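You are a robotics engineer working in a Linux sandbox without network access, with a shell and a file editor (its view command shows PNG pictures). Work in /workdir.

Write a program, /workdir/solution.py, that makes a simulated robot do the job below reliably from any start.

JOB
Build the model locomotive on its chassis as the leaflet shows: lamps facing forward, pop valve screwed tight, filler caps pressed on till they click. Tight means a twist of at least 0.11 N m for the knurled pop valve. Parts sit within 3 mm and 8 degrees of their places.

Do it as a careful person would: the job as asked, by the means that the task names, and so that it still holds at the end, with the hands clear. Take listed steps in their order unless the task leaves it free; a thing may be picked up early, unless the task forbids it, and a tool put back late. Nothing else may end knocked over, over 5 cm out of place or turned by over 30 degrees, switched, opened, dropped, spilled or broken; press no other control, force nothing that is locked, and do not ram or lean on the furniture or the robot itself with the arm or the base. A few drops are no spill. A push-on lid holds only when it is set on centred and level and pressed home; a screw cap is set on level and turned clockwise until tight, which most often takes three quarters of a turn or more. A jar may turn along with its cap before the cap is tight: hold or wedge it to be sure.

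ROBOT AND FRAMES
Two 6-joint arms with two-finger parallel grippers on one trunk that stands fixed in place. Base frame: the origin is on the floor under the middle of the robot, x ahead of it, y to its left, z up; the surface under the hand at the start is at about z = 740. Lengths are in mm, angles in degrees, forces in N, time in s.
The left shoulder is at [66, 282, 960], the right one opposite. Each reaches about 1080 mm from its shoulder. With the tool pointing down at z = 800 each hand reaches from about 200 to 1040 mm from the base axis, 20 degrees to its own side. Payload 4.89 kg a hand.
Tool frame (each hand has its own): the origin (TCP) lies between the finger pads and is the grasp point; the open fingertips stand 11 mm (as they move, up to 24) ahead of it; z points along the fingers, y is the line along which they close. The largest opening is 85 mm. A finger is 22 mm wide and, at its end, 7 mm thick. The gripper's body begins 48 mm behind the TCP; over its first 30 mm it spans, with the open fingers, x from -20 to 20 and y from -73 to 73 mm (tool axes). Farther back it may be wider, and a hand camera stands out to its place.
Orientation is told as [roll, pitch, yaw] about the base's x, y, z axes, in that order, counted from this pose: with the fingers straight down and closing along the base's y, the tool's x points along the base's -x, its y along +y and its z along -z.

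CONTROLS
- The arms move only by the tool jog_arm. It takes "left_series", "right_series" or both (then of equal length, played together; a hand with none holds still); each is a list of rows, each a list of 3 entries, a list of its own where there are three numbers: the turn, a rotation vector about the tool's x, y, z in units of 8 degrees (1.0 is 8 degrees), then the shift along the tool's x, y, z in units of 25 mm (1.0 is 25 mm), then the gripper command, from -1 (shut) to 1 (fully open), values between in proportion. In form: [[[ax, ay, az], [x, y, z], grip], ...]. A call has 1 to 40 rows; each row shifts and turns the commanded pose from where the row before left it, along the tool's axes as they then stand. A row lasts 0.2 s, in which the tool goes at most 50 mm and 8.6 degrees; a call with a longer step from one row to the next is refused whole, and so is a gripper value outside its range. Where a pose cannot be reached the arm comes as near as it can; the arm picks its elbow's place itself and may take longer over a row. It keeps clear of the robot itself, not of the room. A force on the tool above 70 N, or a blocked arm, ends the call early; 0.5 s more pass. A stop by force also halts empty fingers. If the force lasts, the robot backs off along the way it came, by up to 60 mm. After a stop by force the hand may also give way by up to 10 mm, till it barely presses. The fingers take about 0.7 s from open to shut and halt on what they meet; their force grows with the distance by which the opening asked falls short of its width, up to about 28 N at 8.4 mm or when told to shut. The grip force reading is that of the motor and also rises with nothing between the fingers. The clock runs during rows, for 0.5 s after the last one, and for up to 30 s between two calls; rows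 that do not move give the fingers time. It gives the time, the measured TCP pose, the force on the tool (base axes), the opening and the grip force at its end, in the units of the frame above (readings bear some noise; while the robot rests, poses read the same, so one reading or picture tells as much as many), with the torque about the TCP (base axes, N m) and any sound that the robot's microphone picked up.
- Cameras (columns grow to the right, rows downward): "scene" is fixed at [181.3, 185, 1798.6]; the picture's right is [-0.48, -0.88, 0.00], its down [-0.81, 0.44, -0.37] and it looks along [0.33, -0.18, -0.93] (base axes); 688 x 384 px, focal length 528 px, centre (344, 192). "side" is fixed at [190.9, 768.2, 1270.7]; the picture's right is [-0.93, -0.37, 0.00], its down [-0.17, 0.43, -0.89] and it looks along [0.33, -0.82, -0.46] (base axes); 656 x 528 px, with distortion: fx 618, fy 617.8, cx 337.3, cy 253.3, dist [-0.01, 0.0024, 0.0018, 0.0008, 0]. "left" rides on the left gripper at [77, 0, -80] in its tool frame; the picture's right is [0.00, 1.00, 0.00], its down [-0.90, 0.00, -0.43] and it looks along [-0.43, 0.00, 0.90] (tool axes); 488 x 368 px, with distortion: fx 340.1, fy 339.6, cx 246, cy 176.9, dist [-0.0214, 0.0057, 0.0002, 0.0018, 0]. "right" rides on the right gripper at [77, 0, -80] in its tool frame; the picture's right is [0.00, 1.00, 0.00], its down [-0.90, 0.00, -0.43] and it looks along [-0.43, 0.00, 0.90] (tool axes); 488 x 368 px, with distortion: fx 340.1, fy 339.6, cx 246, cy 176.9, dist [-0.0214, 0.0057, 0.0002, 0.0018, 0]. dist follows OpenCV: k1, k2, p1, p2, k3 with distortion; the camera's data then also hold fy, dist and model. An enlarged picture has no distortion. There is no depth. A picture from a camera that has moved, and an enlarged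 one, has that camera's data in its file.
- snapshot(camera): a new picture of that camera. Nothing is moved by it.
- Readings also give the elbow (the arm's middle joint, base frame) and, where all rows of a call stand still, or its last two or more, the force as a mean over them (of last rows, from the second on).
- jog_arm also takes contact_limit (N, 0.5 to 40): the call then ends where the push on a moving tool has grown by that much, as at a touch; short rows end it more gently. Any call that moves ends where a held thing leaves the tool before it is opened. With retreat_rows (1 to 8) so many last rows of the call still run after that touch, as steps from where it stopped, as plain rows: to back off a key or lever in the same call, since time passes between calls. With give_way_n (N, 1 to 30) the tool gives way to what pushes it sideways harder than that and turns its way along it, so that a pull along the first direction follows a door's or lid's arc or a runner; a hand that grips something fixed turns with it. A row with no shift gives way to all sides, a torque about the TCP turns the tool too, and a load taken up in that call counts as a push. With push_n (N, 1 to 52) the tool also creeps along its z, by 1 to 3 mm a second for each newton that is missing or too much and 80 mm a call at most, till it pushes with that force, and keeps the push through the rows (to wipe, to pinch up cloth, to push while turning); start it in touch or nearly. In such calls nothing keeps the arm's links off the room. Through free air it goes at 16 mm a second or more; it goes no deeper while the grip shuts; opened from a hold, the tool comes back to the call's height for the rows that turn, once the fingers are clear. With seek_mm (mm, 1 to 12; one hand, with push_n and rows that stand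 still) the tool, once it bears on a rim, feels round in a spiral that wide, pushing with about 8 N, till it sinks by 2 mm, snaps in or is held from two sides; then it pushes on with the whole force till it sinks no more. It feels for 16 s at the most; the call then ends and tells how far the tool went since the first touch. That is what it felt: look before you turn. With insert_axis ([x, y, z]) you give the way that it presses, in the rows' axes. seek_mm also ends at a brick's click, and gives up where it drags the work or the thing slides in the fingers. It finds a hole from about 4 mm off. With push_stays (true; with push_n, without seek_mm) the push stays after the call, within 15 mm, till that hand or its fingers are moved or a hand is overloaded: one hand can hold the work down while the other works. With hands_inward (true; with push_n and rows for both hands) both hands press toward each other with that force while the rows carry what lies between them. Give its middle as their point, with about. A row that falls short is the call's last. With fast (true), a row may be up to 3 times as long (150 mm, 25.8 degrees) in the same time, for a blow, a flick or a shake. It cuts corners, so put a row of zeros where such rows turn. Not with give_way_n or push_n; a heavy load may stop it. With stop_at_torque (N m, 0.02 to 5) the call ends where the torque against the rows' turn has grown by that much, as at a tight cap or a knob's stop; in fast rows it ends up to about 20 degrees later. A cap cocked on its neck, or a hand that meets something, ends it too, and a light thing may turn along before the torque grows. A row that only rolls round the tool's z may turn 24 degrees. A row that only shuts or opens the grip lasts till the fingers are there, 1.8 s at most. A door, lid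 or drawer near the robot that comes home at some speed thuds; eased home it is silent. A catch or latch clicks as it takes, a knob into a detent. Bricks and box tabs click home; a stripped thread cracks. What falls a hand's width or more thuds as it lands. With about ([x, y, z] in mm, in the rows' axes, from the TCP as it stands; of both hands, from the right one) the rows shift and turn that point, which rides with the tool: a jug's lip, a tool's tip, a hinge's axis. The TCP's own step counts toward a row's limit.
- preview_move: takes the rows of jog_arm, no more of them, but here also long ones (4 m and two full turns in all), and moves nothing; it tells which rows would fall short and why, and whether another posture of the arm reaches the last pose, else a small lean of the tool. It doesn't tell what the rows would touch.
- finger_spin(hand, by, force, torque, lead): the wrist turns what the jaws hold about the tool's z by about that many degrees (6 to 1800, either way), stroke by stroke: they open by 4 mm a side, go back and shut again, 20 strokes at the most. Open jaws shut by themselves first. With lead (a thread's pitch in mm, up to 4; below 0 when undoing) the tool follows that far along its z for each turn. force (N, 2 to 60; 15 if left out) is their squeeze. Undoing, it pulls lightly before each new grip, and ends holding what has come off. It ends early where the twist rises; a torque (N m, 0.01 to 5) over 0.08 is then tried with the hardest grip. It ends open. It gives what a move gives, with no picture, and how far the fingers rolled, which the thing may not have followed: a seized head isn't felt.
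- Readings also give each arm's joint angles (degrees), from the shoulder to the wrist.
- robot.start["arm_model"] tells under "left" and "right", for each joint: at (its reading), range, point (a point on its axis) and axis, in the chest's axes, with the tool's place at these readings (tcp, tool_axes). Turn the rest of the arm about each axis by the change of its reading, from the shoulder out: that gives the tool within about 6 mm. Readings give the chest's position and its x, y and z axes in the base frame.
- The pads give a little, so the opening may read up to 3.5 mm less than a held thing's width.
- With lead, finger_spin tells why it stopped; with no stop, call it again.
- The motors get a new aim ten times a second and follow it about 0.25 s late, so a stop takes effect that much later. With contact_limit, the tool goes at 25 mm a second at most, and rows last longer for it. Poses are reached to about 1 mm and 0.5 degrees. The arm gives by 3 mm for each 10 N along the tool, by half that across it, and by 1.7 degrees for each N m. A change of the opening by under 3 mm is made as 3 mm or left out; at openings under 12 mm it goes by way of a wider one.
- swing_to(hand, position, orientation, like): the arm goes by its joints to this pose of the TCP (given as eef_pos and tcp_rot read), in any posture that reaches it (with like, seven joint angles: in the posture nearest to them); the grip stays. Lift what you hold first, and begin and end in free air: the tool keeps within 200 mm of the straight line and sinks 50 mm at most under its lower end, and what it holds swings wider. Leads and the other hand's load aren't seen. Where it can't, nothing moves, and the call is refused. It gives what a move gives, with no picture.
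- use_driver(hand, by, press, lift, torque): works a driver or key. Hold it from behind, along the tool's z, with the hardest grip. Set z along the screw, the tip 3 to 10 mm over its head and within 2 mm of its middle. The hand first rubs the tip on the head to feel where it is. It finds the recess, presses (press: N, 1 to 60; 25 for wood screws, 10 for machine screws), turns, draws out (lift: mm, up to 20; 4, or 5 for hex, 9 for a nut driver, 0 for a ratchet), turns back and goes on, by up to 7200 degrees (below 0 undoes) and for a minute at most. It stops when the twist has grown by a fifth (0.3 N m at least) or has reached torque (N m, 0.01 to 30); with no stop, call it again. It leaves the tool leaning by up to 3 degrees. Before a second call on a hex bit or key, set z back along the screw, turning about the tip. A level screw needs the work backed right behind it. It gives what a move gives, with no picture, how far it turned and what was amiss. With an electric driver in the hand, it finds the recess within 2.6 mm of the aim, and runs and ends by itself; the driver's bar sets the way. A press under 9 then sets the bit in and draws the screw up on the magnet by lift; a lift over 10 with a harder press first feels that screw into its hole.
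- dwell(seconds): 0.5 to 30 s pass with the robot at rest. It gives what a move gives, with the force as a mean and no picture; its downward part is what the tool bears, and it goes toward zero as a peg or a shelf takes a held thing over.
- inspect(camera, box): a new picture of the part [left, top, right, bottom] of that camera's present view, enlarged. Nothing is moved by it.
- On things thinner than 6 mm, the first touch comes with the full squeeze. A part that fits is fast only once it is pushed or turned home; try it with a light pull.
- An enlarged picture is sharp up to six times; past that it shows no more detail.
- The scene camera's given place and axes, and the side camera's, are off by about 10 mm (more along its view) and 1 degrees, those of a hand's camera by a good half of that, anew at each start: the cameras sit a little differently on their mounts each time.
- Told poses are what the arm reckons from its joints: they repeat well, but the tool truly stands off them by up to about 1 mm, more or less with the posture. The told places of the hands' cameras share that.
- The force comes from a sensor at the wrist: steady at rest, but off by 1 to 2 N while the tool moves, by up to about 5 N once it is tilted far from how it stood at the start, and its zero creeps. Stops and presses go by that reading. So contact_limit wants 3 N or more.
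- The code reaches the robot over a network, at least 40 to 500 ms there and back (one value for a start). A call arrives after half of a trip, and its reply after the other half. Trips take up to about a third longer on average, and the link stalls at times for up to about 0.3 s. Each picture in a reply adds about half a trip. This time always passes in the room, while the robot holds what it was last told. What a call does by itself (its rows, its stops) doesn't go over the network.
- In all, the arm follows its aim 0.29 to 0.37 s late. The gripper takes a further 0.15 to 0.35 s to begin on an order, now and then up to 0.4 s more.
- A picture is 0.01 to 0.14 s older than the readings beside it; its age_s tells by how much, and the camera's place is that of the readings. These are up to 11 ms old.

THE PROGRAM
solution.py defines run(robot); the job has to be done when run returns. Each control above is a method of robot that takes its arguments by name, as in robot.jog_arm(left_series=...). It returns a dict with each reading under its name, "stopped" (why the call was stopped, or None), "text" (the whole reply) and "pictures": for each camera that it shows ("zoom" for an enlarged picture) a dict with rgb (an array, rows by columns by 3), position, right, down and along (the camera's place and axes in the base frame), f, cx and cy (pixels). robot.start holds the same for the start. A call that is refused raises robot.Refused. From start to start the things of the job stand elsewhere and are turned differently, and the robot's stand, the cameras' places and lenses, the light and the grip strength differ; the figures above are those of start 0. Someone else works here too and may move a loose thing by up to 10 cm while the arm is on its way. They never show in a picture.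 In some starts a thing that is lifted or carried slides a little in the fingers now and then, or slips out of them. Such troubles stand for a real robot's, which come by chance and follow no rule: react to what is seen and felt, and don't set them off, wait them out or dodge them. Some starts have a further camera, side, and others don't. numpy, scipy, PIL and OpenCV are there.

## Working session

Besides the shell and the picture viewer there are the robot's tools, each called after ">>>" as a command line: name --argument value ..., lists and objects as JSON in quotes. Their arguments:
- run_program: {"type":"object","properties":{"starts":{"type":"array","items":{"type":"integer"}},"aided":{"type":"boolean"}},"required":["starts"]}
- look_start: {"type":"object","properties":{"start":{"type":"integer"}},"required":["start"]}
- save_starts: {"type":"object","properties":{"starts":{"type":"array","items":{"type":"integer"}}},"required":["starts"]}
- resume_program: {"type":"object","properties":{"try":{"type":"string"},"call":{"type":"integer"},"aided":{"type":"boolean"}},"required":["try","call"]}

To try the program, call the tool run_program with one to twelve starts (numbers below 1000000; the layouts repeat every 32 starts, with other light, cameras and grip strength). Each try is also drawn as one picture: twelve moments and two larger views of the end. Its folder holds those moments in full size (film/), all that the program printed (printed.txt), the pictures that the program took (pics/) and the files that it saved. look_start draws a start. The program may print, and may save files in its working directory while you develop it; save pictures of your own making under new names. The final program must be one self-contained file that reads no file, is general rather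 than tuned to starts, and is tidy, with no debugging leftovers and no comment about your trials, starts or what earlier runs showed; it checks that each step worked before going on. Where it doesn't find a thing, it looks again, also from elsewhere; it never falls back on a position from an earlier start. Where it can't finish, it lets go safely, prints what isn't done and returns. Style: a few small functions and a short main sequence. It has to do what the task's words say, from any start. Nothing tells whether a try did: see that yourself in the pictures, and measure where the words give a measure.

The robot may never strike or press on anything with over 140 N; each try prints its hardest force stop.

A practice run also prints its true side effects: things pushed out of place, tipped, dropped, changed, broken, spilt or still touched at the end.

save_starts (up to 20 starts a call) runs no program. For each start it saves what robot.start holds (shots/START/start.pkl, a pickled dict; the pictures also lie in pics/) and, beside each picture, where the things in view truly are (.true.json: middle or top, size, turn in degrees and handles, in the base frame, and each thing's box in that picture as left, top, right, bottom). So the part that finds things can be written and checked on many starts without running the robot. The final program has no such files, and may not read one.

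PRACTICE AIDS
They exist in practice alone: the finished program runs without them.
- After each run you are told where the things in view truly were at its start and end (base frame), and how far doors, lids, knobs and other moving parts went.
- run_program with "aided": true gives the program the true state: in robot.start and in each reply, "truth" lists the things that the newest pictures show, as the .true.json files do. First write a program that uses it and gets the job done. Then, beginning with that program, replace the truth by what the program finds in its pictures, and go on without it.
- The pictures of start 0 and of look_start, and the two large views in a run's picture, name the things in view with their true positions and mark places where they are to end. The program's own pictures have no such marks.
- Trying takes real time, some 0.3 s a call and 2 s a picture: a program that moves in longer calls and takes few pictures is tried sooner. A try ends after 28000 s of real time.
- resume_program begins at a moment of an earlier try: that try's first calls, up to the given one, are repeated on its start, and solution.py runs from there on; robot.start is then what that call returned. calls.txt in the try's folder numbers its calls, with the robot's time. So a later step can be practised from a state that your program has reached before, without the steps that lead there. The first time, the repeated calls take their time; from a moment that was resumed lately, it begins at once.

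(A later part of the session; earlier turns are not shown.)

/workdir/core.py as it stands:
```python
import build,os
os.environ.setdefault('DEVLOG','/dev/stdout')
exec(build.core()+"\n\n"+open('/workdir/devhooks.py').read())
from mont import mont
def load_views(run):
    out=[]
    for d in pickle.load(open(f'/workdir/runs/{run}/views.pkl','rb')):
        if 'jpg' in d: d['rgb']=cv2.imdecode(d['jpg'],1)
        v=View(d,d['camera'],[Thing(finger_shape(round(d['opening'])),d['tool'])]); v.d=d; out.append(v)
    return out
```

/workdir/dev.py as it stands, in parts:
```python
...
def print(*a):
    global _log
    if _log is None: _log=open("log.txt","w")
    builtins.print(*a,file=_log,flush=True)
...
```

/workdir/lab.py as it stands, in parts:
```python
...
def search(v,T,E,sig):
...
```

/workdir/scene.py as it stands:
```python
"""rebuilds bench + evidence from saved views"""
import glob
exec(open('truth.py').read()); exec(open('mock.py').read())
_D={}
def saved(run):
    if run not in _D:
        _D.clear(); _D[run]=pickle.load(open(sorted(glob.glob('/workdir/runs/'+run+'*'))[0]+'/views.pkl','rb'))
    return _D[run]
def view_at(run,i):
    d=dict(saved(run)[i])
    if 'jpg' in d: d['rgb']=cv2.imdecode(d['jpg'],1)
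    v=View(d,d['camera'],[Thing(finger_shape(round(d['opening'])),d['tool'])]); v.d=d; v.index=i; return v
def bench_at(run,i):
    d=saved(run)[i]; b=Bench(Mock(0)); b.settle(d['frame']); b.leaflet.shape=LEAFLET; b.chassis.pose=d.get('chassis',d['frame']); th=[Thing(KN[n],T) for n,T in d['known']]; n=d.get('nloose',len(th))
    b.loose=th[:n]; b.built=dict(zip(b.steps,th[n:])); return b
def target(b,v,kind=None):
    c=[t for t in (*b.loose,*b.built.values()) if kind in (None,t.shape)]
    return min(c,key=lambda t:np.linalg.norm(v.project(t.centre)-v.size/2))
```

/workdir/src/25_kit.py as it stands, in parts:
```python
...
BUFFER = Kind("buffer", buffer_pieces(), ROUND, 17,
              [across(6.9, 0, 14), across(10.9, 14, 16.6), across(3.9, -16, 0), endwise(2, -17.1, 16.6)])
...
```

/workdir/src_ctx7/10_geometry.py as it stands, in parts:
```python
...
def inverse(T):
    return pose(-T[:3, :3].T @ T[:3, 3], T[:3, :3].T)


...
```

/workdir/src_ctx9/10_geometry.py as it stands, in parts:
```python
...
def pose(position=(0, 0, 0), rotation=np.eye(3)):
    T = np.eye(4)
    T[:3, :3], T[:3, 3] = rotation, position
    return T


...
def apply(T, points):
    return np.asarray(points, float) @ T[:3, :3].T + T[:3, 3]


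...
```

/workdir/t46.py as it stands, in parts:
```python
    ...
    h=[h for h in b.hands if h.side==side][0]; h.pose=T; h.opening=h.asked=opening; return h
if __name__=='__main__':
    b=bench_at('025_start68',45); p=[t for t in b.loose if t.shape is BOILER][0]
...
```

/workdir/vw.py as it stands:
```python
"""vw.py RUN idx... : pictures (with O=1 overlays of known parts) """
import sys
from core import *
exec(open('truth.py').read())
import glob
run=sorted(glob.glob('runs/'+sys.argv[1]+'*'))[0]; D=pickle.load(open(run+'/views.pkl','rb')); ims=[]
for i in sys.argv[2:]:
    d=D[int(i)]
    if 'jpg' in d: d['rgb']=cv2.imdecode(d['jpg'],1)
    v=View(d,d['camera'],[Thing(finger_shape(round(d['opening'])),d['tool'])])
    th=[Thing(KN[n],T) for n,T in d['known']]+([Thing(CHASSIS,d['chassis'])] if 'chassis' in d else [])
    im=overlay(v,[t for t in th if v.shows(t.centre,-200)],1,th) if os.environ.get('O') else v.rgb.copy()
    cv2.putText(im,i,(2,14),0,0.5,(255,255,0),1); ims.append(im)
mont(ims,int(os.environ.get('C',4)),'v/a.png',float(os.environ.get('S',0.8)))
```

>>> run_program --starts '[66,72,73,74,75,76]'

```text
start 66: the program ran to its end; ended at 1733 s after 941 calls; force stops 0; side effects: none; picture: runs/028_start66/film.png
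truly, at the start (base frame, mm): side tank middle [460.0, 140.0, 767.0], turned 82.0 degrees; side tank middle [545.0, 22.0, 767.0], turned -140.0 degrees; green boiler middle [644.0, 265.0, 785.0], turned -45.0 degrees; black smokebox middle [973.0, -95.0, 786.0], turned 0.0 degrees; smokebox door middle [911.0, -161.0, 777.0], turned -45.0 degrees; copper capped chimney middle [1050.0, -287.0, 763.0], turned -93.0 degrees; brass dome middle [1078.0, -221.0, 755.0], turned -86.0 degrees; red gas tank middle [739.0, -168.0, 771.0], turned -77.0 degrees; cab front middle [595.0, 159.0, 797.0], turned -45.0 degrees; coal bunker middle [535.0, 219.0, 797.0], turned -45.0 degrees; cab roof middle [951.0, -330.0, 758.0], turned -87.0 degrees; front buffer middle [784.0, -190.0, 757.0], turned -135.0 degrees; white head lamp middle [851.0, -205.0, 761.0], turned -141.0 degrees; front buffer middle [791.0, -134.0, 757.0], turned 121.0 degrees; white head lamp middle [630.0, -2.0, 761.0], turned -129.0 degrees; tank filler cap middle [728.0, -40.0, 755.0], turned 65.0 degrees
truly, at the end (base frame, mm): side tank middle [758.0, 7.0, 839.0], turned -45.0 degrees; side tank middle [813.0, 63.0, 839.0], turned 135.0 degrees; green boiler middle [789.0, 31.0, 857.0], turned -44.0 degrees; black smokebox middle [842.0, -22.0, 858.0], turned -44.0 degrees; smokebox door middle [857.0, -36.0, 855.0], turned -44.0 degrees; copper capped chimney middle [842.0, -22.0, 906.0], turned -79.0 degrees; brass dome middle [804.0, 16.0, 895.0], turned -52.0 degrees; red gas tank middle [727.0, 94.0, 843.0], turned -72.0 degrees; cab front middle [743.0, 77.0, 869.0], turned 135.0 degrees; coal bunker middle [707.0, 113.0, 869.0], turned -45.0 degrees; cab roof middle [727.0, 93.0, 919.0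], turned -45.0 degrees; front buffer middle [849.0, -74.0, 807.0], turned -45.0 degrees; white head lamp middle [893.0, -15.0, 833.0], turned -45.0 degrees; front buffer middle [894.0, -29.0, 807.0], turned -43.0 degrees; white head lamp middle [835.0, -73.0, 833.0], turned -45.0 degrees; tank filler cap middle [813.0, 63.0, 858.0], turned 21.0 degrees
Setback: the boiler has left the fingers.
Setback: the pop valve has left the fingers.
The locomotive is built.

start 72: the program ran to its end; ended at 1747 s after 938 calls; force stops 0; side effects: none; picture: runs/028_start72/film.png
truly, at the start (base frame, mm): side tank middle [402.0, 231.0, 767.0], turned 168.0 degrees; side tank middle [383.0, -36.0, 766.0], turned 73.0 degrees; green boiler middle [677.0, 258.0, 785.0], turned -104.0 degrees; black smokebox middle [643.0, -260.0, 786.0], turned 174.0 degrees; smokebox door middle [567.0, -236.0, 771.0], turned -1.0 degrees; copper capped chimney middle [692.0, -345.0, 763.0], turned -106.0 degrees; brass dome middle [644.0, -431.0, 755.0], turned 26.0 degrees; red gas tank middle [461.0, -252.0, 771.0], turned 38.0 degrees; cab front middle [533.0, 192.0, 797.0], turned -90.0 degrees; coal bunker middle [533.0, 277.0, 797.0], turned -90.0 degrees; cab roof middle [445.0, -383.0, 761.0], turned 162.0 degrees; front buffer middle [460.0, -105.0, 756.0], turned -74.0 degrees; white head lamp middle [455.0, -22.0, 761.0], turned 83.0 degrees; front buffer middle [388.0, -172.0, 753.0], turned 170.0 degrees; white head lamp middle [408.0, 55.0, 761.0], turned -165.0 degrees; tank filler cap middle [499.0, 125.0, 755.0], turned 10.0 degrees
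truly, at the end (base frame, mm): side tank middle [542.0, -30.0, 839.0], turned 90.0 degrees; side tank middle [619.0, -30.0, 839.0], turned 90.0 degrees; green boiler middle [581.0, -35.0, 857.0], turned -90.0 degrees; black smokebox middle [580.0, -110.0, 858.0], turned -90.0 degrees; smokebox door middle [580.0, -131.0, 855.0], turned -90.0 degrees; copper capped chimney middle [580.0, -110.0, 906.0], turned 71.0 degrees; brass dome middle [581.0, -57.0, 895.0], turned -17.0 degrees; red gas tank middle [581.0, 53.0, 843.0], turned 77.0 degrees; cab front middle [580.0, 30.0, 869.0], turned -90.0 degrees; coal bunker middle [580.0, 82.0, 869.0], turned -90.0 degrees; cab roof middle [581.0, 53.0, 919.0], turned 90.0 degrees; front buffer middle [613.0, -152.0, 807.0], turned -90.0 degrees; white head lamp middle [622.0, -142.0, 833.0], turned -90.0 degrees; front buffer middle [549.0, -152.0, 807.0], turned -88.0 degrees; white head lamp middle [539.0, -142.0, 833.0], turned -90.0 degrees; tank filler cap middle [542.0, -30.0, 858.0], turned -46.0 degrees
Setback: the side tank has left the fingers.
Setback: the cab roof has left the fingers.
Setback: the buffer has left the fingers.
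The locomotive is built.

start 73: the program ran to its end; ended at 1627 s after 812 calls; force stops 0; side effects: none; picture: runs/028_start73/film.png
truly, at the start (base frame, mm): side tank middle [603.0, 344.0, 758.0], turned 142.0 degrees; side tank middle [466.0, 61.0, 767.0], turned -36.0 degrees; green boiler middle [703.0, 211.0, 785.0], turned 5.0 degrees; black smokebox middle [703.0, -269.0, 786.0], turned -55.0 degrees; smokebox door middle [580.0, -308.0, 777.0], turned -90.0 degrees; copper capped chimney middle [677.0, -419.0, 772.0], turned 42.0 degrees; brass dome middle [639.0, -484.0, 755.0], turned 144.0 degrees; red gas tank middle [506.0, -61.0, 771.0], turned 111.0 degrees; cab front middle [583.0, 142.0, 797.0], turned -90.0 degrees; coal bunker middle [583.0, 227.0, 797.0], turned -90.0 degrees; cab roof middle [463.0, -394.0, 761.0], turned -152.0 degrees; front buffer middle [484.0, -291.0, 756.0], turned 5.0 degrees; white head lamp middle [456.0, -193.0, 761.0], turned 47.0 degrees; front buffer middle [510.0, -236.0, 756.0], turned 0.0 degrees; white head lamp middle [441.0, -154.0, 761.0], turned -66.0 degrees; tank filler cap middle [551.0, 35.0, 755.0], turned 99.0 degrees
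truly, at the end (base frame, mm): side tank middle [591.0, -80.0, 839.0], turned 90.0 degrees; side tank middle [669.0, -80.0, 839.0], turned 90.0 degrees; green boiler middle [630.0, -85.0, 857.0], turned -89.0 degrees; black smokebox middle [630.0, -161.0, 858.0], turned -90.0 degrees; smokebox door middle [630.0, -182.0, 854.0], turned -90.0 degrees; copper capped chimney middle [630.0, -161.0, 906.0], turned -69.0 degrees; brass dome middle [631.0, -107.0, 895.0], turned 128.0 degrees; red gas tank middle [630.0, 3.0, 843.0], turned -131.0 degrees; cab front middle [630.0, -20.0, 869.0], turned -90.0 degrees; coal bunker middle [630.0, 31.0, 869.0], turned -90.0 degrees; cab roof middle [629.0, 2.0, 919.0], turned 90.0 degrees; front buffer middle [662.0, -202.0, 807.0], turned -90.0 degrees; white head lamp middle [671.0, -192.0, 833.0], turned -90.0 degrees; front buffer middle [598.0, -202.0, 807.0], turned -90.0 degrees; white head lamp middle [589.0, -192.0, 833.0], turned -90.0 degrees; tank filler cap middle [670.0, -80.0, 859.0], turned 40.0 degrees
The locomotive is built.

start 74: the program ran to its end; ended at 1539 s after 822 calls; force stops 0; side effects: none; picture: runs/028_start74/film.png
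truly, at the start (base frame, mm): side tank middle [518.0, 340.0, 758.0], turned 162.0 degrees; side tank middle [447.0, 73.0, 767.0], turned 164.0 degrees; green boiler middle [659.0, 173.0, 785.0], turned 174.0 degrees; black smokebox middle [402.0, -61.0, 786.0], turned -61.0 degrees; smokebox door middle [688.0, -274.0, 761.0], turned 168.0 degrees; copper capped chimney middle [531.0, -488.0, 763.0], turned -153.0 degrees; brass dome middle [620.0, -471.0, 755.0], turned 143.0 degrees; red gas tank middle [672.0, -73.0, 771.0], turned 18.0 degrees; cab front middle [533.0, 142.0, 797.0], turned -90.0 degrees; coal bunker middle [533.0, 227.0, 797.0], turned -90.0 degrees; cab roof middle [427.0, -444.0, 759.0], turned 121.0 degrees; front buffer middle [449.0, -128.0, 757.0], turned 173.0 degrees; white head lamp middle [419.0, -6.0, 761.0], turned 93.0 degrees; front buffer middle [418.0, -173.0, 756.0], turned -17.0 degrees; white head lamp middle [518.0, -265.0, 761.0], turned 157.0 degrees; tank filler cap middle [535.0, 107.0, 755.0], turned -49.0 degrees
truly, at the end (base frame, mm): side tank middle [541.0, -80.0, 839.0], turned 90.0 degrees; side tank middle [619.0, -80.0, 839.0], turned -90.0 degrees; green boiler middle [580.0, -85.0, 857.0], turned -90.0 degrees; black smokebox middle [580.0, -161.0, 858.0], turned -90.0 degrees; smokebox door middle [580.0, -181.0, 855.0], turned -90.0 degrees; copper capped chimney middle [580.0, -161.0, 906.0], turned 60.0 degrees; brass dome middle [580.0, -107.0, 895.0], turned 112.0 degrees; red gas tank middle [580.0, 3.0, 843.0], turned 97.0 degrees; cab front middle [580.0, -20.0, 869.0], turned -90.0 degrees; coal bunker middle [580.0, 31.0, 869.0], turned -90.0 degrees; cab roof middle [580.0, 2.0, 919.0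], turned -90.0 degrees; front buffer middle [612.0, -202.0, 807.0], turned -90.0 degrees; white head lamp middle [539.0, -192.0, 833.0], turned -90.0 degrees; front buffer middle [548.0, -202.0, 807.0], turned -89.0 degrees; white head lamp middle [621.0, -192.0, 833.0], turned -90.0 degrees; tank filler cap middle [541.0, -79.0, 859.0], turned 140.0 degrees
The locomotive is built.

start 75: the program ran to its end; ended at 1574 s after 901 calls; force stops 0; side effects: none; picture: runs/028_start75/film.png
truly, at the start (base frame, mm): side tank middle [555.0, 420.0, 763.0], turned 72.0 degrees; side tank middle [519.0, 129.0, 767.0], turned -102.0 degrees; green boiler middle [774.0, 342.0, 785.0], turned -92.0 degrees; black smokebox middle [730.0, -183.0, 786.0], turned -90.0 degrees; smokebox door middle [630.0, -208.0, 777.0], turned -90.0 degrees; copper capped chimney middle [667.0, -269.0, 772.0], turned 57.0 degrees; brass dome middle [712.0, -386.0, 755.0], turned 73.0 degrees; red gas tank middle [514.0, -206.0, 771.0], turned 73.0 degrees; cab front middle [633.0, 242.0, 797.0], turned -90.0 degrees; coal bunker middle [633.0, 327.0, 797.0], turned -90.0 degrees; cab roof middle [564.0, -336.0, 760.0], turned -71.0 degrees; front buffer middle [538.0, -79.0, 757.0], turned 14.0 degrees; white head lamp middle [531.0, 58.0, 761.0], turned -11.0 degrees; front buffer middle [481.0, -143.0, 747.0], turned 106.0 degrees; white head lamp middle [601.0, -153.0, 761.0], turned 153.0 degrees; tank filler cap middle [600.0, 62.0, 755.0], turned -75.0 degrees
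truly, at the end (base frame, mm): side tank middle [641.0, 20.0, 839.0], turned -90.0 degrees; side tank middle [719.0, 20.0, 839.0], turned 90.0 degrees; green boiler middle [680.0, 15.0, 857.0], turned -89.0 degrees; black smokebox middle [680.0, -61.0, 858.0], turned -90.0 degrees; smokebox door middle [680.0, -81.0, 855.0], turned -90.0 degrees; copper capped chimney middle [680.0, -61.0, 906.0], turned 100.0 degrees; brass dome middle [680.0, -7.0, 895.0], turned 114.0 degrees; red gas tank middle [680.0, 103.0, 843.0], turned 61.0 degrees; cab front middle [681.0, 80.0, 869.0], turned 90.0 degrees; coal bunker middle [680.0, 131.0, 869.0], turned -90.0 degrees; cab roof middle [681.0, 102.0, 919.0], turned 90.0 degrees; front buffer middle [712.0, -102.0, 807.0], turned -90.0 degrees; white head lamp middle [639.0, -92.0, 833.0], turned -90.0 degrees; front buffer middle [649.0, -102.0, 807.0], turned -89.0 degrees; white head lamp middle [721.0, -92.0, 833.0], turned -90.0 degrees; tank filler cap middle [719.0, 20.0, 858.0], turned -70.0 degrees
Setback: something is in the way of the cab front.
Not set down yet: something lies under the cab front.
The locomotive is built.

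start 76: the program ran to its end; ended at 1770 s after 938 calls; force stops 0; side effects: none; picture: runs/028_start76/film.png
truly, at the start (base frame, mm): side tank middle [421.0, 174.0, 767.0], turned 143.0 degrees; side tank middle [758.0, 184.0, 767.0], turned -39.0 degrees; green boiler middle [646.0, 278.0, 785.0], turned 46.0 degrees; black smokebox middle [658.0, -81.0, 786.0], turned 162.0 degrees; smokebox door middle [968.0, -119.0, 768.0], turned -107.0 degrees; copper capped chimney middle [1036.0, -97.0, 772.0], turned -76.0 degrees; brass dome middle [840.0, -311.0, 759.0], turned -24.0 degrees; red gas tank middle [696.0, -28.0, 771.0], turned -172.0 degrees; cab front middle [595.0, 159.0, 797.0], turned -45.0 degrees; coal bunker middle [535.0, 219.0, 797.0], turned -45.0 degrees; cab roof middle [940.0, -357.0, 754.0], turned -3.0 degrees; front buffer middle [777.0, -172.0, 757.0], turned 159.0 degrees; white head lamp middle [591.0, -72.0, 748.0], turned -20.0 degrees; front buffer middle [709.0, -105.0, 757.0], turned 41.0 degrees; white head lamp middle [880.0, 68.0, 761.0], turned 86.0 degrees; tank filler cap middle [659.0, 144.0, 755.0], turned -127.0 degrees
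truly, at the end (base frame, mm): side tank middle [758.0, 9.0, 839.0], turned 136.0 degrees; side tank middle [813.0, 64.0, 839.0], turned 135.0 degrees; green boiler middle [789.0, 33.0, 857.0], turned -44.0 degrees; black smokebox middle [842.0, -20.0, 858.0], turned -44.0 degrees; smokebox door middle [857.0, -35.0, 855.0], turned -45.0 degrees; copper capped chimney middle [843.0, -20.0, 906.0], turned -88.0 degrees; brass dome middle [804.0, 18.0, 895.0], turned 115.0 degrees; red gas tank middle [726.0, 95.0, 843.0], turned 98.0 degrees; cab front middle [743.0, 79.0, 869.0], turned 136.0 degrees; coal bunker middle [706.0, 114.0, 869.0], turned -45.0 degrees; cab roof middle [727.0, 95.0, 919.0], turned -44.0 degrees; front buffer middle [894.0, -27.0, 807.0], turned -45.0 degrees; white head lamp middle [836.0, -72.0, 833.0], turned -44.0 degrees; front buffer middle [850.0, -72.0, 807.0], turned -43.0 degrees; white head lamp middle [893.0, -13.0, 833.0], turned -45.0 degrees; tank filler cap middle [813.0, 64.0, 858.0], turned -169.0 degrees
Setback: the lamp has left the fingers.
Setback: the buffer has left the fingers.
The locomotive is built.
```

```bash
cd /workdir; ./L 028_start75 | awk '/===== cab front/{f=1} /===== cab roof/{f=0} f' | grep -v "preview" | cut -c1-170 | head -30; echo; ./L 027_start65 | awk -F'[# ]' '$2>728 && $2<775' | grep -v "< jog" | cut -c1-170; ./S 028 | grep -v "left the" | cut -c1-150
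```

```text
811#584 ===== cab front
816#590 examined cab front left 146 0.7 0.68 0.0 [0.1 -1.1 -1.3 -0.2 0.2 0.5]
816#590 plan left cost 1.11 w 7.6 grip [0. -0.05 87.16] leans [(10.0), (10.0)]
819#595 last look 147 0.8 178 [-0.14 0. -0.06] [-0.05 0.12 -0. ]
820#598 gripped cab front opening 7.7 of 7.6 miss [-0.36 0.26 -0.31 0.2 0.29 -0.02] F [0.4 -0.2 2. ]
829#603 in hand 148 0.44 0.44 [-4.58 0.01 1.34] [0.22 -12.38 -0.14]
830#604 chassis 149 0.99 151 [-0.29 0.13 0. ] [0.08 0.08 -0. -0. 0. 0.06]
833#606 touch [-0.42 -1.87 24.31 -1.52 -0. 0.1 ] F [-0.1 -0.4 3.5] op 8.0
833#606 SETBACK something is in the way of the cab front 
846#612 in hand 150 0.48 0.57 [-0.3 0.01 0.75] [-0.13 -0.84 -0.14]
857#620 in hand 151 0.48 0.51 [0.97 0. 4.07] [-0.05 6.3 -0.02]
865#627 ===== cab front
869#634 chassis anew 152 [0.84 0.84 0.84] [0.03 -0.17 -0. 0. 0. 0.06] [0.11 -0.09 -0. -0. 0. 0.13]
875#640 examined cab front left 155 0.17 -0.5 0.0 [-1.2 14. -1.1 4.8 5.7 -12.8]
884#648 examined cab front right 157 0.72 0.81 0.0 [0.9 4.9 -10.4 -2.8 -8.6 0.1]
888#651 examined cab front right 158 0.7 0.81 0.0 [0. 0.2 -0.2 0.1 0. 0. ]
894#654 examined cab front right 159 0.68 0.8 0.0 [0.1 -0.1 -0. -0.2 0. 180. ]
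894#654 plan right cost 1.37 w 7.6 grip [0. 0.05 87.16] leans [(10.0), (10.0)]
896#659 last look 160 0.77 200 [-0.06 0.05 -0.1 ] [0.03 -0.07 -0.01]
898#662 gripped cab front opening 7.7 of 7.6 miss [0.08 -0.12 0.17 -0.18 0.25 -0.19] F [0.6 0.2 0.4]
908#668 in hand 161 0.69 0.69 [-0.01 -0.01 -0. ] [0.02 -0.09 -0.08]
908#669 chassis 162 0.71 183 [1.08 -0. -0. ] [0.12 0.89 -0. -0. 0. 0.03]
911#671 touch [0.42 0.56 6.08 -0.12 -0.36 -0.04] F [-1.3 -0.3 -0.5] op 7.7
913#672 push [0.57 0.1 -0.42 -0.22 -0.26 -0.06] F [-2.2 -0.9 7.6]
915#674 ===== cab front
919#681 examined cab front right 164 0.76 0.73 0.0 [0.1 0.1 -0.7 -0.1 0.1 -0.1]
919#681 in place? cab front [-0.14 -0.13 -0.74] 0.14
919#681 in place? cab front [-0.14 -0.13 -0.74] 0.14

1036#729 last look 185 0.71 141 [0. -0.02 -0.09] [0.18 0.18 -0.01]
1037#732 gripped buffer opening 22.0 of 21.8 miss [-1.11 0.88 0.26 0.08 0.45 0.08] F [1.1 0.4 -1. ]
1043#737 in hand 186 0.5 0.54 [-0.25 -0.03 1.5 ] [-0. -0.11 0.01]
1044#738 chassis 187 0.73 279 [0.04 -0.24 -0. ] [0.54 -0. -0. -0. 0. 0.09]
1045#740 touch [-0.22 -0.2 17.27 -0.17 0.23 -0.04] F [1.6 0.3 -1.1] op 22.0
1048#741 push [-0.4 -0.2 17.07 -0.13 -0.4 0. ] F [8. -5.7 -2.3]
1064#742 seek [-0.65 -1.68 14.23 -0.33 -0.39 0.78] F [6.6 -5.1 -3. ]
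1068#747 in hand 188 0.23 0.23 [0.12 -0.03 -1.27] [-0.01 0.16 0.05]
1068#748 chassis 189 0.73 278 [-0.81 0.48 -0. ] [-0.37 -0.2 -0. -0. 0. 0.07]
1070#750 touch [-0.45 0.24 15.16 -0.12 -0.21 -0.11] F [1.8 -0.4 -0.9] op 22.0
1072#751 push [-0.25 0.04 14.8 0.02 -0.21 0.37] F [5.7 -4.3 -1.5]
1081#752 seek [3.25 1.53 -5.58 -0.05 -0.33 -0.1 ] F [3.2 -0.5 -0.9]
1085#754 ===== buffer
1090#761 chassis anew 190 [0.72 0.73 0.73] [-0.58 0.26 -0. 0. 0. 0.03] [-0.95 0.06 -0. -0. 0. 0.1 ]
1094#767 examined buffer right 193 0.25 -0.64 0.0 [1. 2.6 -0.8 18.1 -8.8 1.9]
1096#770 examined buffer right 194 0.25 -0.66 0.0 [0.5 -4.1 -2.2 12.4 -6.3 -1.5]
== 028_start66 [1127 1718 #938]  
328#180 seek [-0.81 -0.54 2.13 0.15 -1.96 -0.04] F [2. -0.2 1.5]
845#647 seek [3.24 -0.14 -1.09 0.05 -1.26 -0.07] F [1.2 1.2 1.1]
   check gas tank 0.0 0 [0. 0. 0. 0. 0. -0.]
== 028_start72 [1153 1735 #936]  
928#704 seek [3.65 -1.6 5.16 -0.78 -0.28 1.04] F [-0.1 -1.1 -0.1]
== 028_start73 [1033 1614 #810]  
== 028_start74 [1052 1526 #819]  
== 028_start75 [1114 1562 #898]  
833#606 SETBACK something is in the way of the cab front 
== 028_start76 [1226 1755 #935]  
610#342 seek [0.09 0.4 -0.61 0.54 0.23 0.36] F [0. -0.2 -3. ]
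1011#706 seek [-0.61 0.5 1.35 -0.68 0.64 -0.21] F [2.1 -0.2 -0.7]
```

```bash
cd /workdir && export OMP_NUM_THREADS=1 OPENBLAS_NUM_THREADS=1 DEVLOG=/tmp/x.log && ./L 027_start65 | awk -F'[# ]' '($2>715 && $2<730) || ($2>770 && $2<850)' | grep -v "< jog" | cut -c1-150; ./L 028_start72 | awk -F'[# ]' '($2>680 && $2<730)' | grep -v "< jog" | cut -c1-150;  O=1 S=1 C=3 python3 vw.py 027_start65 185 186 187 188 189 193
```

```text
1028#718 examined buffer right 182 0.69 -0.02 0.0 [-0.4 -0. 0.2 0.5 -1.3 -0. ]
1028#718 in place? buffer [0.43 -0.25 0.39] 1.25
1028#718 in place? buffer [0.43 -0.25 0.39] 1.25
1028#718 ===== buffer
1032#724 examined buffer right 184 0.77 0.09 0.0 [0.5 -0.2 0.5 -0.2 -0.4 89.9]
1033#724 plan right cost 3.23 w 21.8 grip [-19.49 0. 20.52] leans [(15.0), (21.0)]
1036#729 last look 185 0.71 141 [0. -0.02 -0.09] [0.18 0.18 -0.01]
1100#776 examined buffer right 196 0.45 0.64 0.0 [40.7 -42.9 9.6 -15.4 -35.1 163.2]
1103#779 examined buffer right 197 0.53 0.61 0.0 [-57. 50.3 -15.1 -79. -64.9 -87.1]
1105#782 examined buffer right 198 0.63 0.43 0.0 [14.5 118. -62.9 27.8 36.2 -81.1]
1109#785 examined buffer right 199 0.7 0.41 0.0 [0.1 -0.1 0.5 -1.4 1.8 -89.2]
1112#785 as it lies 2.98
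1112#785 plan right cost 2.98 w 13.8 grip [-21.44 0. 5.75] leans [(26.0), (26.0)]
1115#790 last look 200 0.74 134 [-0.02 -0.02 0.29] [-0.14 -0.03 -0.02]
1116#793 gripped buffer opening 13.5 of 13.8 miss [-0.14 -0.7 -0.54 -0.01 -0.42 0.04] F [0. 1.2 -0.8]
1123#798 in hand 201 0.73 0.73 [-0.15 0.04 0.01] [-0.01 0.1 0.04]
1126#802 ===== buffer
1132#809 examined buffer right 203 0.29 -0.73 0.0 [1. -0.1 -0.2 -0.4 -1.4 -0. ]
1136#812 examined buffer right 204 0.2 -0.74 0.0 [1. -0.1 -0.2 -0.4 -1.4 -0. ]
1143#818 examined buffer right 206 0.68 0.81 0.0 [5.8 -0. -2.3 -40. 5.5 -158.7]
1144#818 plan right cost 2.6 w 21.8 grip [-16.08 0. 21.68] leans [(2.0), (21.0)]
1147#823 last look 207 0.54 142 [-0. -0.01 -0.13] [-0.28 -0.14 -0.02]
1148#826 gripped buffer opening 21.5 of 21.8 miss [-0.67 -0.08 0.46 0.2 0.13 0.15] F [0. 1.4 -0.4]
1154#831 in hand 208 0.43 0.49 [-0.72 0.04 1.67] [0.01 -0.98 -0.04]
1155#832 chassis 209 0.74 275 [-0.17 -0.32 -0. ] [-0.84 -0.26 -0. -0. 0. 0.09]
1157#834 touch [-0.06 0.01 17.15 -0.19 -0.07 -0.23] F [1.1 -1.1 0.4] op 21.5
1159#835 push [-0.14 -0.46 17.22 0.03 -0.53 -0.11] F [7.7 -4.4 -0.4]
1165#836 seek [2.46 -0.62 -0.1 -0.49 -0.06 0.16] F [2.7 -2.8 -0.2]
1167#838 ===== buffer
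1172#845 chassis anew 210 [0.78 0.78 0.78] [-0.4 0.3 -0. 0. 0. -0.27] [-1.24 0.04 -0. -0. 0. -0.18]
900#686 examined buffer right 180 0.78 0.75 0.0 [1.1 -0.2 -0.2 -2.4 -3.3 -0.1]
902#686 plan right cost 2.61 w 21.8 grip [16.08 0. 21.68] leans [(1.0), (15.0)]
906#691 last look 181 0.73 89 [0.03 0.01 0.13] [-0.05 -0.2 -0.02]
907#694 gripped buffer opening 21.6 of 21.8 miss [0.22 0.1 0.11 -0.3 -0.21 -0.19] F [-0.6 0.4 0.8]
913#699 in hand 182 0.59 0.59 [0.25 -0.01 0.2 ] [0.02 0. 0.06]
913#700 chassis 183 0.94 37 [-0.93 -0.72 -0. ] [0.43 -0.2 0. 0. 0. -0.14]
915#702 touch [0.05 -0.03 16.19 -0.02 0.22 0.08] F [-0.2 -1. 0.1] op 21.6
918#703 push [0.23 -0.23 15.98 -0.01 0.52 0.08] F [-1.1 -6.9 0.4]
928#704 seek [3.65 -1.6 5.16 -0.78 -0.28 1.04] F [-0.1 -1.1 -0.1]
929#705 SETBACK the buffer has left the fingers 
931#707 ===== buffer
936#714 chassis anew 184 [0.86 0.86 0.86] [-1.18 0.34 0. -0. -0. 0.19] [-0.75 0.14 0. 0. 0. 0.05]
940#720 examined buffer right 187 0.46 -0.76 0.0 [2.4 -4.6 -1.7 0.2 -5.3 -2.5]
943#723 examined buffer right 188 0.26 -0.68 0.0 [2.1 -3.2 0.2 -5.2 3.6 -0. ]
```

View /workdir/v/a.png

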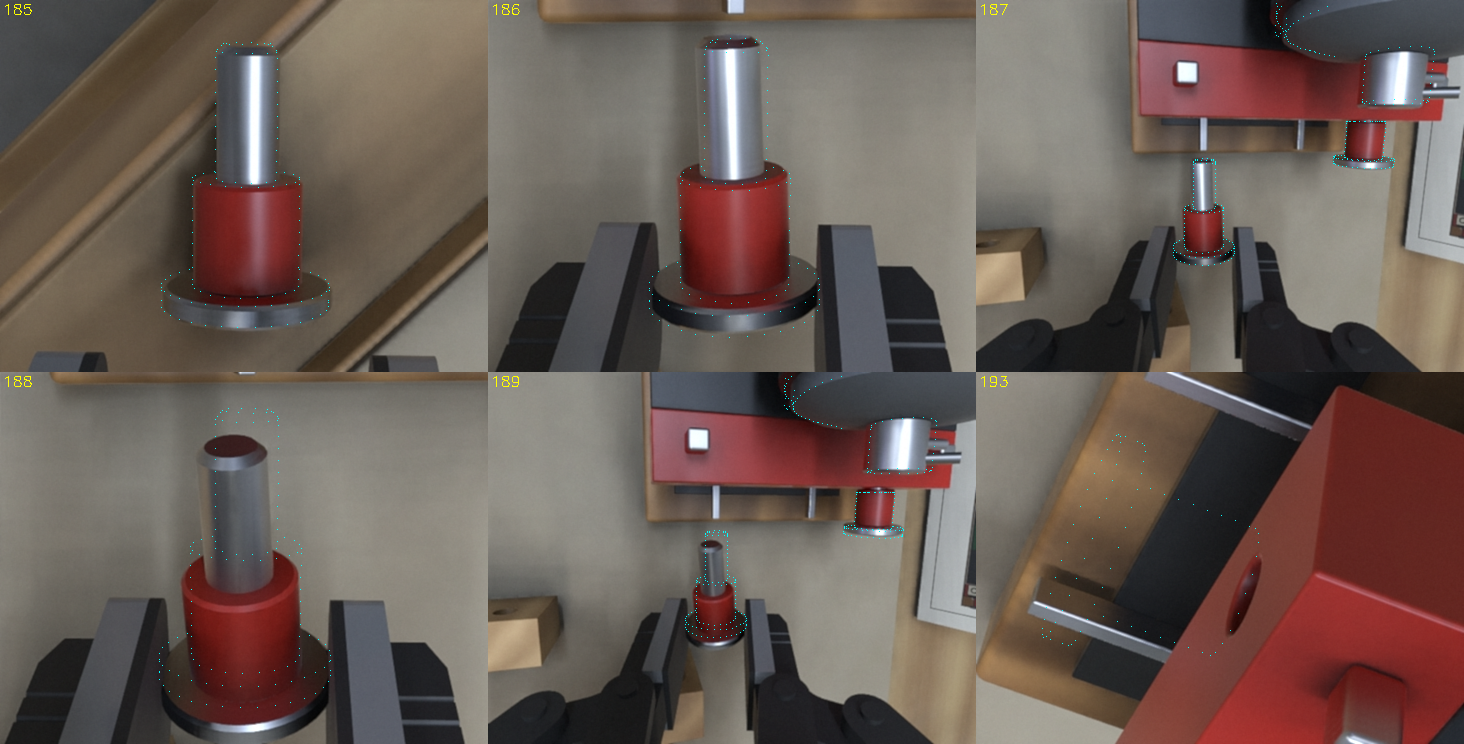

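```bash
cd /workdir && cat > t50.py <<'E'
import glob,re,sys,numpy as np,collections
rows=[]
for f in sorted(glob.glob('runs/0*/log.txt')):
    run=f.split('/')[1]
    if int(run[:3])<int(sys.argv[1]): continue
    cur=None
    for l in open(f):
        l=l.replace('np.float64','')
        nums=lambda s:[float(x) for x in re.findall(r'-?\d+\.?\d*(?:e-?\d+)?',s)]
        body=l.split(']',1)[-1].strip()
        if body.startswith('plan'): pl=body
        if body.startswith('gripped'):
            name=re.match(r'gripped (.*) opening',body)[1]; w=float(re.search(r' of ([\d.]+)',body)[1])
            cur=dict(run=run,name=name,w=w,plan=pl,ih=None,touch=None,seek=None,call=re.search(r'#(\d+)',l)[1])
        if cur is None: continue
        if body.startswith('in hand') and cur['ih'] is None: cur['ih']=nums(body)
        if body.startswith('touch ') and cur['touch'] is None: cur['touch']=nums(body)[:6]; rows.append(cur)
        if body.startswith('seek') and cur['seek'] is None and cur['touch']: cur['seek']=nums(body)[:6]
        if body.startswith('====='): cur=None
c=collections.defaultdict(lambda:[0,0])
for r in rows: k=(r['name'],round(r['w'])); c[k][0]+=1; c[k][1]+=r['seek'] is not None
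for k in sorted(c): print(k,c[k],end='; ')
print()
for r in rows:
    if r['name'] in sys.argv[2:] and r['seek']: print(r['run'],r['call'],r['w'],r['plan'].split('grip')[1].replace('  ',' '),'ih',r['ih'] and [int(r['ih'][0])]+r['ih'][1:4]+r['ih'][5:6]+r['ih'][7:8],'touch',r['touch'][2],'seek',r['seek'][:3])
E
python3 t50.py 17 buffer
```

```text
('boiler', 60) [49, 2]; ('buffer', 22) [89, 16]; ('cab front', 5) [1, 0]; ('cab front', 8) [43, 2]; ('cab roof', 22) [7, 0]; ('cab roof', 30) [37, 0]; ('chimney', 18) [16, 0]; ('chimney', 23) [31, 0]; ('coal bunker', 8) [48, 12]; ('coal bunker', 21) [1, 0]; ('dome', 28) [47, 1]; ('filler cap', 16) [99, 6]; ('gas tank', 22) [46, 0]; ('lamp', 8) [1, 0]; ('lamp', 16) [11, 1]; ('lamp', 18) [72, 2]; ('pop valve', 14) [1, 0]; ('pop valve', 20) [43, 0]; ('side tank', 9) [3, 0]; ('side tank', 24) [98, 4]; ('smokebox', 54) [48, 4]; ('smokebox door', 13) [44, 0]; 
018_start3 874 21.8  [16.08 0.  21.68] leans [(3.0), (15.0)] ih [211, 0.73, -0.03, -0.01, 0.01, 0.03] touch 33.86 seek [0.56, -0.47, 32.92]
018_start3 931 21.8  [-16.08  0.  21.68] leans [(2.0), (21.0)] ih [221, 0.54, 0.16, -0.04, -0.01, 0.03] touch 30.05 seek [1.04, 0.03, 29.11]
018_start3 987 21.8  [18.41 0.  15.3 ] leans [(14.0), (30.0)] ih [231, 0.66, 0.13, 0.03, 0.0, -0.04] touch 28.17 seek [0.05, 0.99, 26.94]
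018_start3 1123 21.8  [16.08 0.  21.68] leans [(3.0), (21.0)] ih [278, 0.67, -0.03, 0.01, -0.03, -0.1] touch 24.43 seek [-0.01, -0.1, 22.98]
018_start3 1180 21.8  [-18.41  0.  15.3 ] leans [(12.0), (30.0)] ih [288, 0.7, 0.01, 0.06, -0.0, 0.13] touch 20.8 seek [-0.13, -0.33, 19.48]
018_start3 1236 21.8  [-17.7  0.  25.52] leans [(17.0), (33.0)] ih [298, 0.63, -0.02, 0.04, -0.02, 0.03] touch 17.01 seek [0.25, -0.11, 16.08]
018_start3 1415 21.8  [16.08 0.  21.68] leans [(3.0), (33.0)] ih [358, 0.62, 0.01, 0.03, -0.05, -0.2] touch 14.99 seek [-0.06, -0.99, 13.54]
018_start3 1471 21.8  [16.08 0.  21.68] leans [(2.0), (21.0)] ih [368, 0.63, -0.08, 0.04, -0.04, -0.16] touch 12.48 seek [-0.09, -0.02, 11.57]
018_start3 1528 21.8  [-18.41  0.  15.3 ] leans [(13.0), (30.0)] ih [378, 0.61, 0.0, 0.07, -0.0, 0.11] touch 8.57 seek [-0.64, -1.19, 7.56]
022_start14 711 21.8  [-19.91  0.  15.3 ] leans [(14.0), (30.0)] ih [170, 0.81, 0.81, 0.05, 0.01, -0.12] touch 18.01 seek [2.66, 0.19, -3.39]
023_start42 814 21.8  [16.08 0.  21.68] leans [(2.0), (15.0)] ih [198, 0.62, 0.62, 0.12, 0.15, -0.24] touch 17.12 seek [1.57, 0.37, 0.1]
026_start43 895 21.8  [-16.08  0.  21.68] leans [(2.0), (21.0)] ih [227, 0.81, 0.81, 0.04, 0.08, -0.13] touch 16.67 seek [-0.54, 0.2, -0.1]
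027_start65 732 21.8  [-19.49  0.  20.52] leans [(15.0), (21.0)] ih [186, 0.5, 0.54, -0.25, 1.5, -0.11] touch 17.27 seek [-0.65, -1.68, 14.23]
027_start65 826 21.8  [-16.08  0.  21.68] leans [(2.0), (21.0)] ih [208, 0.43, 0.49, -0.72, 1.67, -0.98] touch 17.15 seek [2.46, -0.62, -0.1]
028_start72 694 21.8  [16.08 0.  21.68] leans [(1.0), (15.0)] ih [182, 0.59, 0.59, 0.25, 0.2, 0.0] touch 16.19 seek [3.65, -1.6, 5.16]
028_start76 693 21.8  [16.08 0.  21.68] leans [(2.0), (33.0)] ih [175, 0.55, 0.55, -0.2, -0.15, 0.16] touch 18.46 seek [-0.61, 0.5, 1.35]
```

```bash
cd /workdir && export OMP_NUM_THREADS=1 OPENBLAS_NUM_THREADS=1 DEVLOG=/tmp/x.log && cat > t51.py <<'E'
exec(open('t46.py').read().replace("__name__=='__main__'","0"))
import re
print('rests',[np.degrees(np.arcsin(r[2,2])).round(1) for r in BUFFER.rests])
for R in sorted(os.listdir('runs')):
    if not R.startswith(tuple(sys.argv[1:])) or not os.path.exists(f'runs/{R}/views.pkl'): continue
    L=open(f'runs/{R}/log.txt').read().splitlines()
    for k,l in enumerate(L):
        if 'gripped buffer' in l and 'last look' in L[k-1]:
            i=int(L[k-1].split('last look')[1].split()[0]); b=bench_at(R,i); v=view_at(R,i); p=target(b,v,BUFFER)
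            nxt=[x.split(']',1)[1].strip() for x in L[k+1:k+8]]
            t=[x for x in nxt if x.startswith('touch')]; s=[x for x in nxt if x.startswith('seek')]; ip=[x for x in L[k+1:k+16] if 'in place? buffer' in x]
            print(R,i,'tilt %.1f low %.1f'%(np.degrees(np.arcsin(p.pose[2,2])),apply(inverse(b.frame)@p.pose,BUFFER.hull)[:,2].min()),t and re.sub(' +',' ',t[0][6:])[:22]+'F'+t[0].split('F')[1].split('op')[0],'SEEK' if s else '',ip and ip[0].split('buffer')[1][:22])
E
python3 t51.py 027 028
```

```text
rests [np.float64(13.3), np.float64(-90.0), np.float64(90.0)]Traceback (most recent call last):
  File "/workdir/t51.py", line 5, in <module>
    if not R.startswith(tuple(sys.argv[1:])) or not os.path.exists(f'runs/{R}/views.pkl'): continue
                              ^^^
NameError: name 'sys' is not defined. Did you forget to import 'sys'?
```

```bash
cd /workdir && export OMP_NUM_THREADS=1 OPENBLAS_NUM_THREADS=1 DEVLOG=/tmp/x.log && sed -i 's/^import re/import re,sys/' t51.py && python3 t51.py 027 028 | cut -c1-120
```

```text
rests [np.float64(13.3), np.float64(-90.0), np.float64(90.0)]
027_start65 176 tilt 13.2 low -71.2 [ 0.16 0.29 0.52 0.02 F [ 2.4  0.1 -0.6]    [ 0.43 -0.25  0.39] 1
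027_start65 185 tilt 13.5 low -80.8 [-0.22 -0.2 17.27 -0.1F [ 1.6  0.3 -1.1]  SEEK []
027_start65 200 tilt 41.1 low -71.6 []  []
027_start65 207 tilt 12.7 low -71.6 [-0.06 0.01 17.15 -0.1F [ 1.1 -1.1  0.4]  SEEK  [ 0.33  0.   -0.18] 2
027_start66 159 tilt 12.9 low -71.5 [ 0.44 0.15 0.63 0.04 F [ 1.5 -2.6  0.8]    [0.33 0.56 0.43] 3.06
027_start66 168 tilt 12.6 low -71.9 []   [-0.37  0.29  0.87] 3
027_start66 172 tilt 13.5 low -71.7 [ 0.16 0.05 -0.31 0.07F [ 0.7 -1.7 -0.4]    [-0.37  0.29  0.87] 3
027_start67 186 tilt 13.4 low -72.1 []  []
027_start67 190 tilt 13.0 low -71.3 [-0.07 -0.15 17.03 0.0F [ 1.   1.1 -0.5]    [0.25 0.07 0.75] 1.41
027_start67 199 tilt 12.3 low -71.2 [ 0.09 0.21 16.36 0.24F [ 0.7  0.6 -0.5]    [-0.   -0.1   0.64] 3
027_start69 199 tilt 13.4 low -71.7 [-0.46 -0.26 -1.01 0.1F [ 0.2 -0.6  0.4]    [0.69 0.52 0.37] 1.59
027_start69 208 tilt 12.5 low -71.9 [ 0.07 0.44 -1.29 0.27F [-0.1 -0.5  0.1]    [ 1.2  -0.77 -0.17] 1
027_start70 153 tilt 12.1 low -71.8 []  []
027_start70 158 tilt 13.4 low -71.3 []  []
027_start70 171 tilt 13.8 low -71.6 [-0.17 0.1 1.87 0.02 -F [-0.2 -4.2 -1.9]    [0.16 0.24 0.82] 2.23
027_start70 180 tilt 12.4 low -71.8 []  []
027_start70 184 tilt 12.9 low -71.3 [ 0.4 0.36 11.7 0.47 -F [ 0.3 -0.7 -1.7]    [-0.15  0.6   0.29] 2
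027_start71 167 tilt 12.0 low -72.1 []  []
027_start71 171 tilt 12.9 low -71.0 [ 0.22 -0.68 18.22 0.1F [-0.4 -0.8 -0.6]    [ 1.55 -0.64  0.83] 2
027_start71 180 tilt 13.4 low -71.6 [-0.08 0.2 0.26 -0.11 F [ 0.  -1.5 -0.3]    [-0.12 -1.02  0.98] 2
028_start66 188 tilt 12.8 low -71.9 [-0. -0.14 0.03 0.04 -F [ 1.  -2.5 -0.4]    [0.44 0.32 0.26] 2.74
028_start66 197 tilt 12.9 low -71.6 []   [0.63 0.1  0.24] 2.48
028_start66 201 tilt 13.4 low -71.7 [ 0.49 -0.36 -0.09 -0.F [ 1.  -2.1  0.3]    [0.63 0.1  0.24] 2.48
028_start72 181 tilt 13.5 low -71.6 [ 0.05 -0.03 16.19 -0.F [-0.2 -1.   0.1]  SEEK []
028_start72 199 tilt 12.9 low -71.5 []  []
028_start72 206 tilt 12.7 low -71.8 [-0.39 0.22 0.11 0.04 F [-0.7 -1.5  0.1]    [ 0.76 -0.07  0.61] 1
028_start72 215 tilt -6.8 low -80.7 [ 0.05 0.38 0.69 0.14 F [ 0.4 -0.4  0.2]    [ 0.57 -0.09  0.24] 1
028_start73 153 tilt 12.5 low -72.0 []  []
028_start73 157 tilt 13.5 low -71.4 []   [ 0.04 -0.06  0.56] 2
028_start73 161 tilt 12.2 low -72.3 [-0.17 -0.31 -0.39 0.2F [1.  0.8 0. ]    [ 0.04 -0.06  0.56] 2
028_start73 170 tilt 13.1 low -71.6 [-0.04 -0.14 0.15 0.21F [ 0.9 -0.1  0.1]    [-0.12 -0.34  0.45] 1
028_start74 161 tilt 13.3 low -71.2 [ 0.34 -0.54 0.01 -0.3F [-0.3 -2.  -0.8]    [-0.16  0.47  0.35] 2
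028_start74 170 tilt 12.7 low -71.6 [ 0.32 0.18 -0.21 0.25F [-0.7 -1.8 -1.4]    [0.65 0.02 0.3 ] 2.09
028_start75 174 tilt 13.1 low -71.6 [ 0.33 0.08 0.01 -0.37F [ 1. -1.  0.]    [-0.11  0.03  1.36] 2
028_start75 183 tilt 11.8 low -81.3 []   [0.28 0.29 0.59] 3.0
028_start75 187 tilt 13.0 low -71.5 [ 0.57 0.18 0.29 0.14 F [-2.2 -0.9  0.1]    [0.28 0.29 0.59] 3.0
028_start76 174 tilt 13.2 low -71.8 [ 0.26 0.51 18.46 -0.1F [ 1.1 -0.7 -1.3]    [-0.22 -0.06  0.8 ] 3
028_start76 183 tilt 11.9 low -71.7 []  []
028_start76 196 tilt 13.2 low -71.2 [ 0.09 0.4 1.45 -0.12 F [ 0.9 -0.8  0.2]    [-0.1  -0.07  0.94] 3
```

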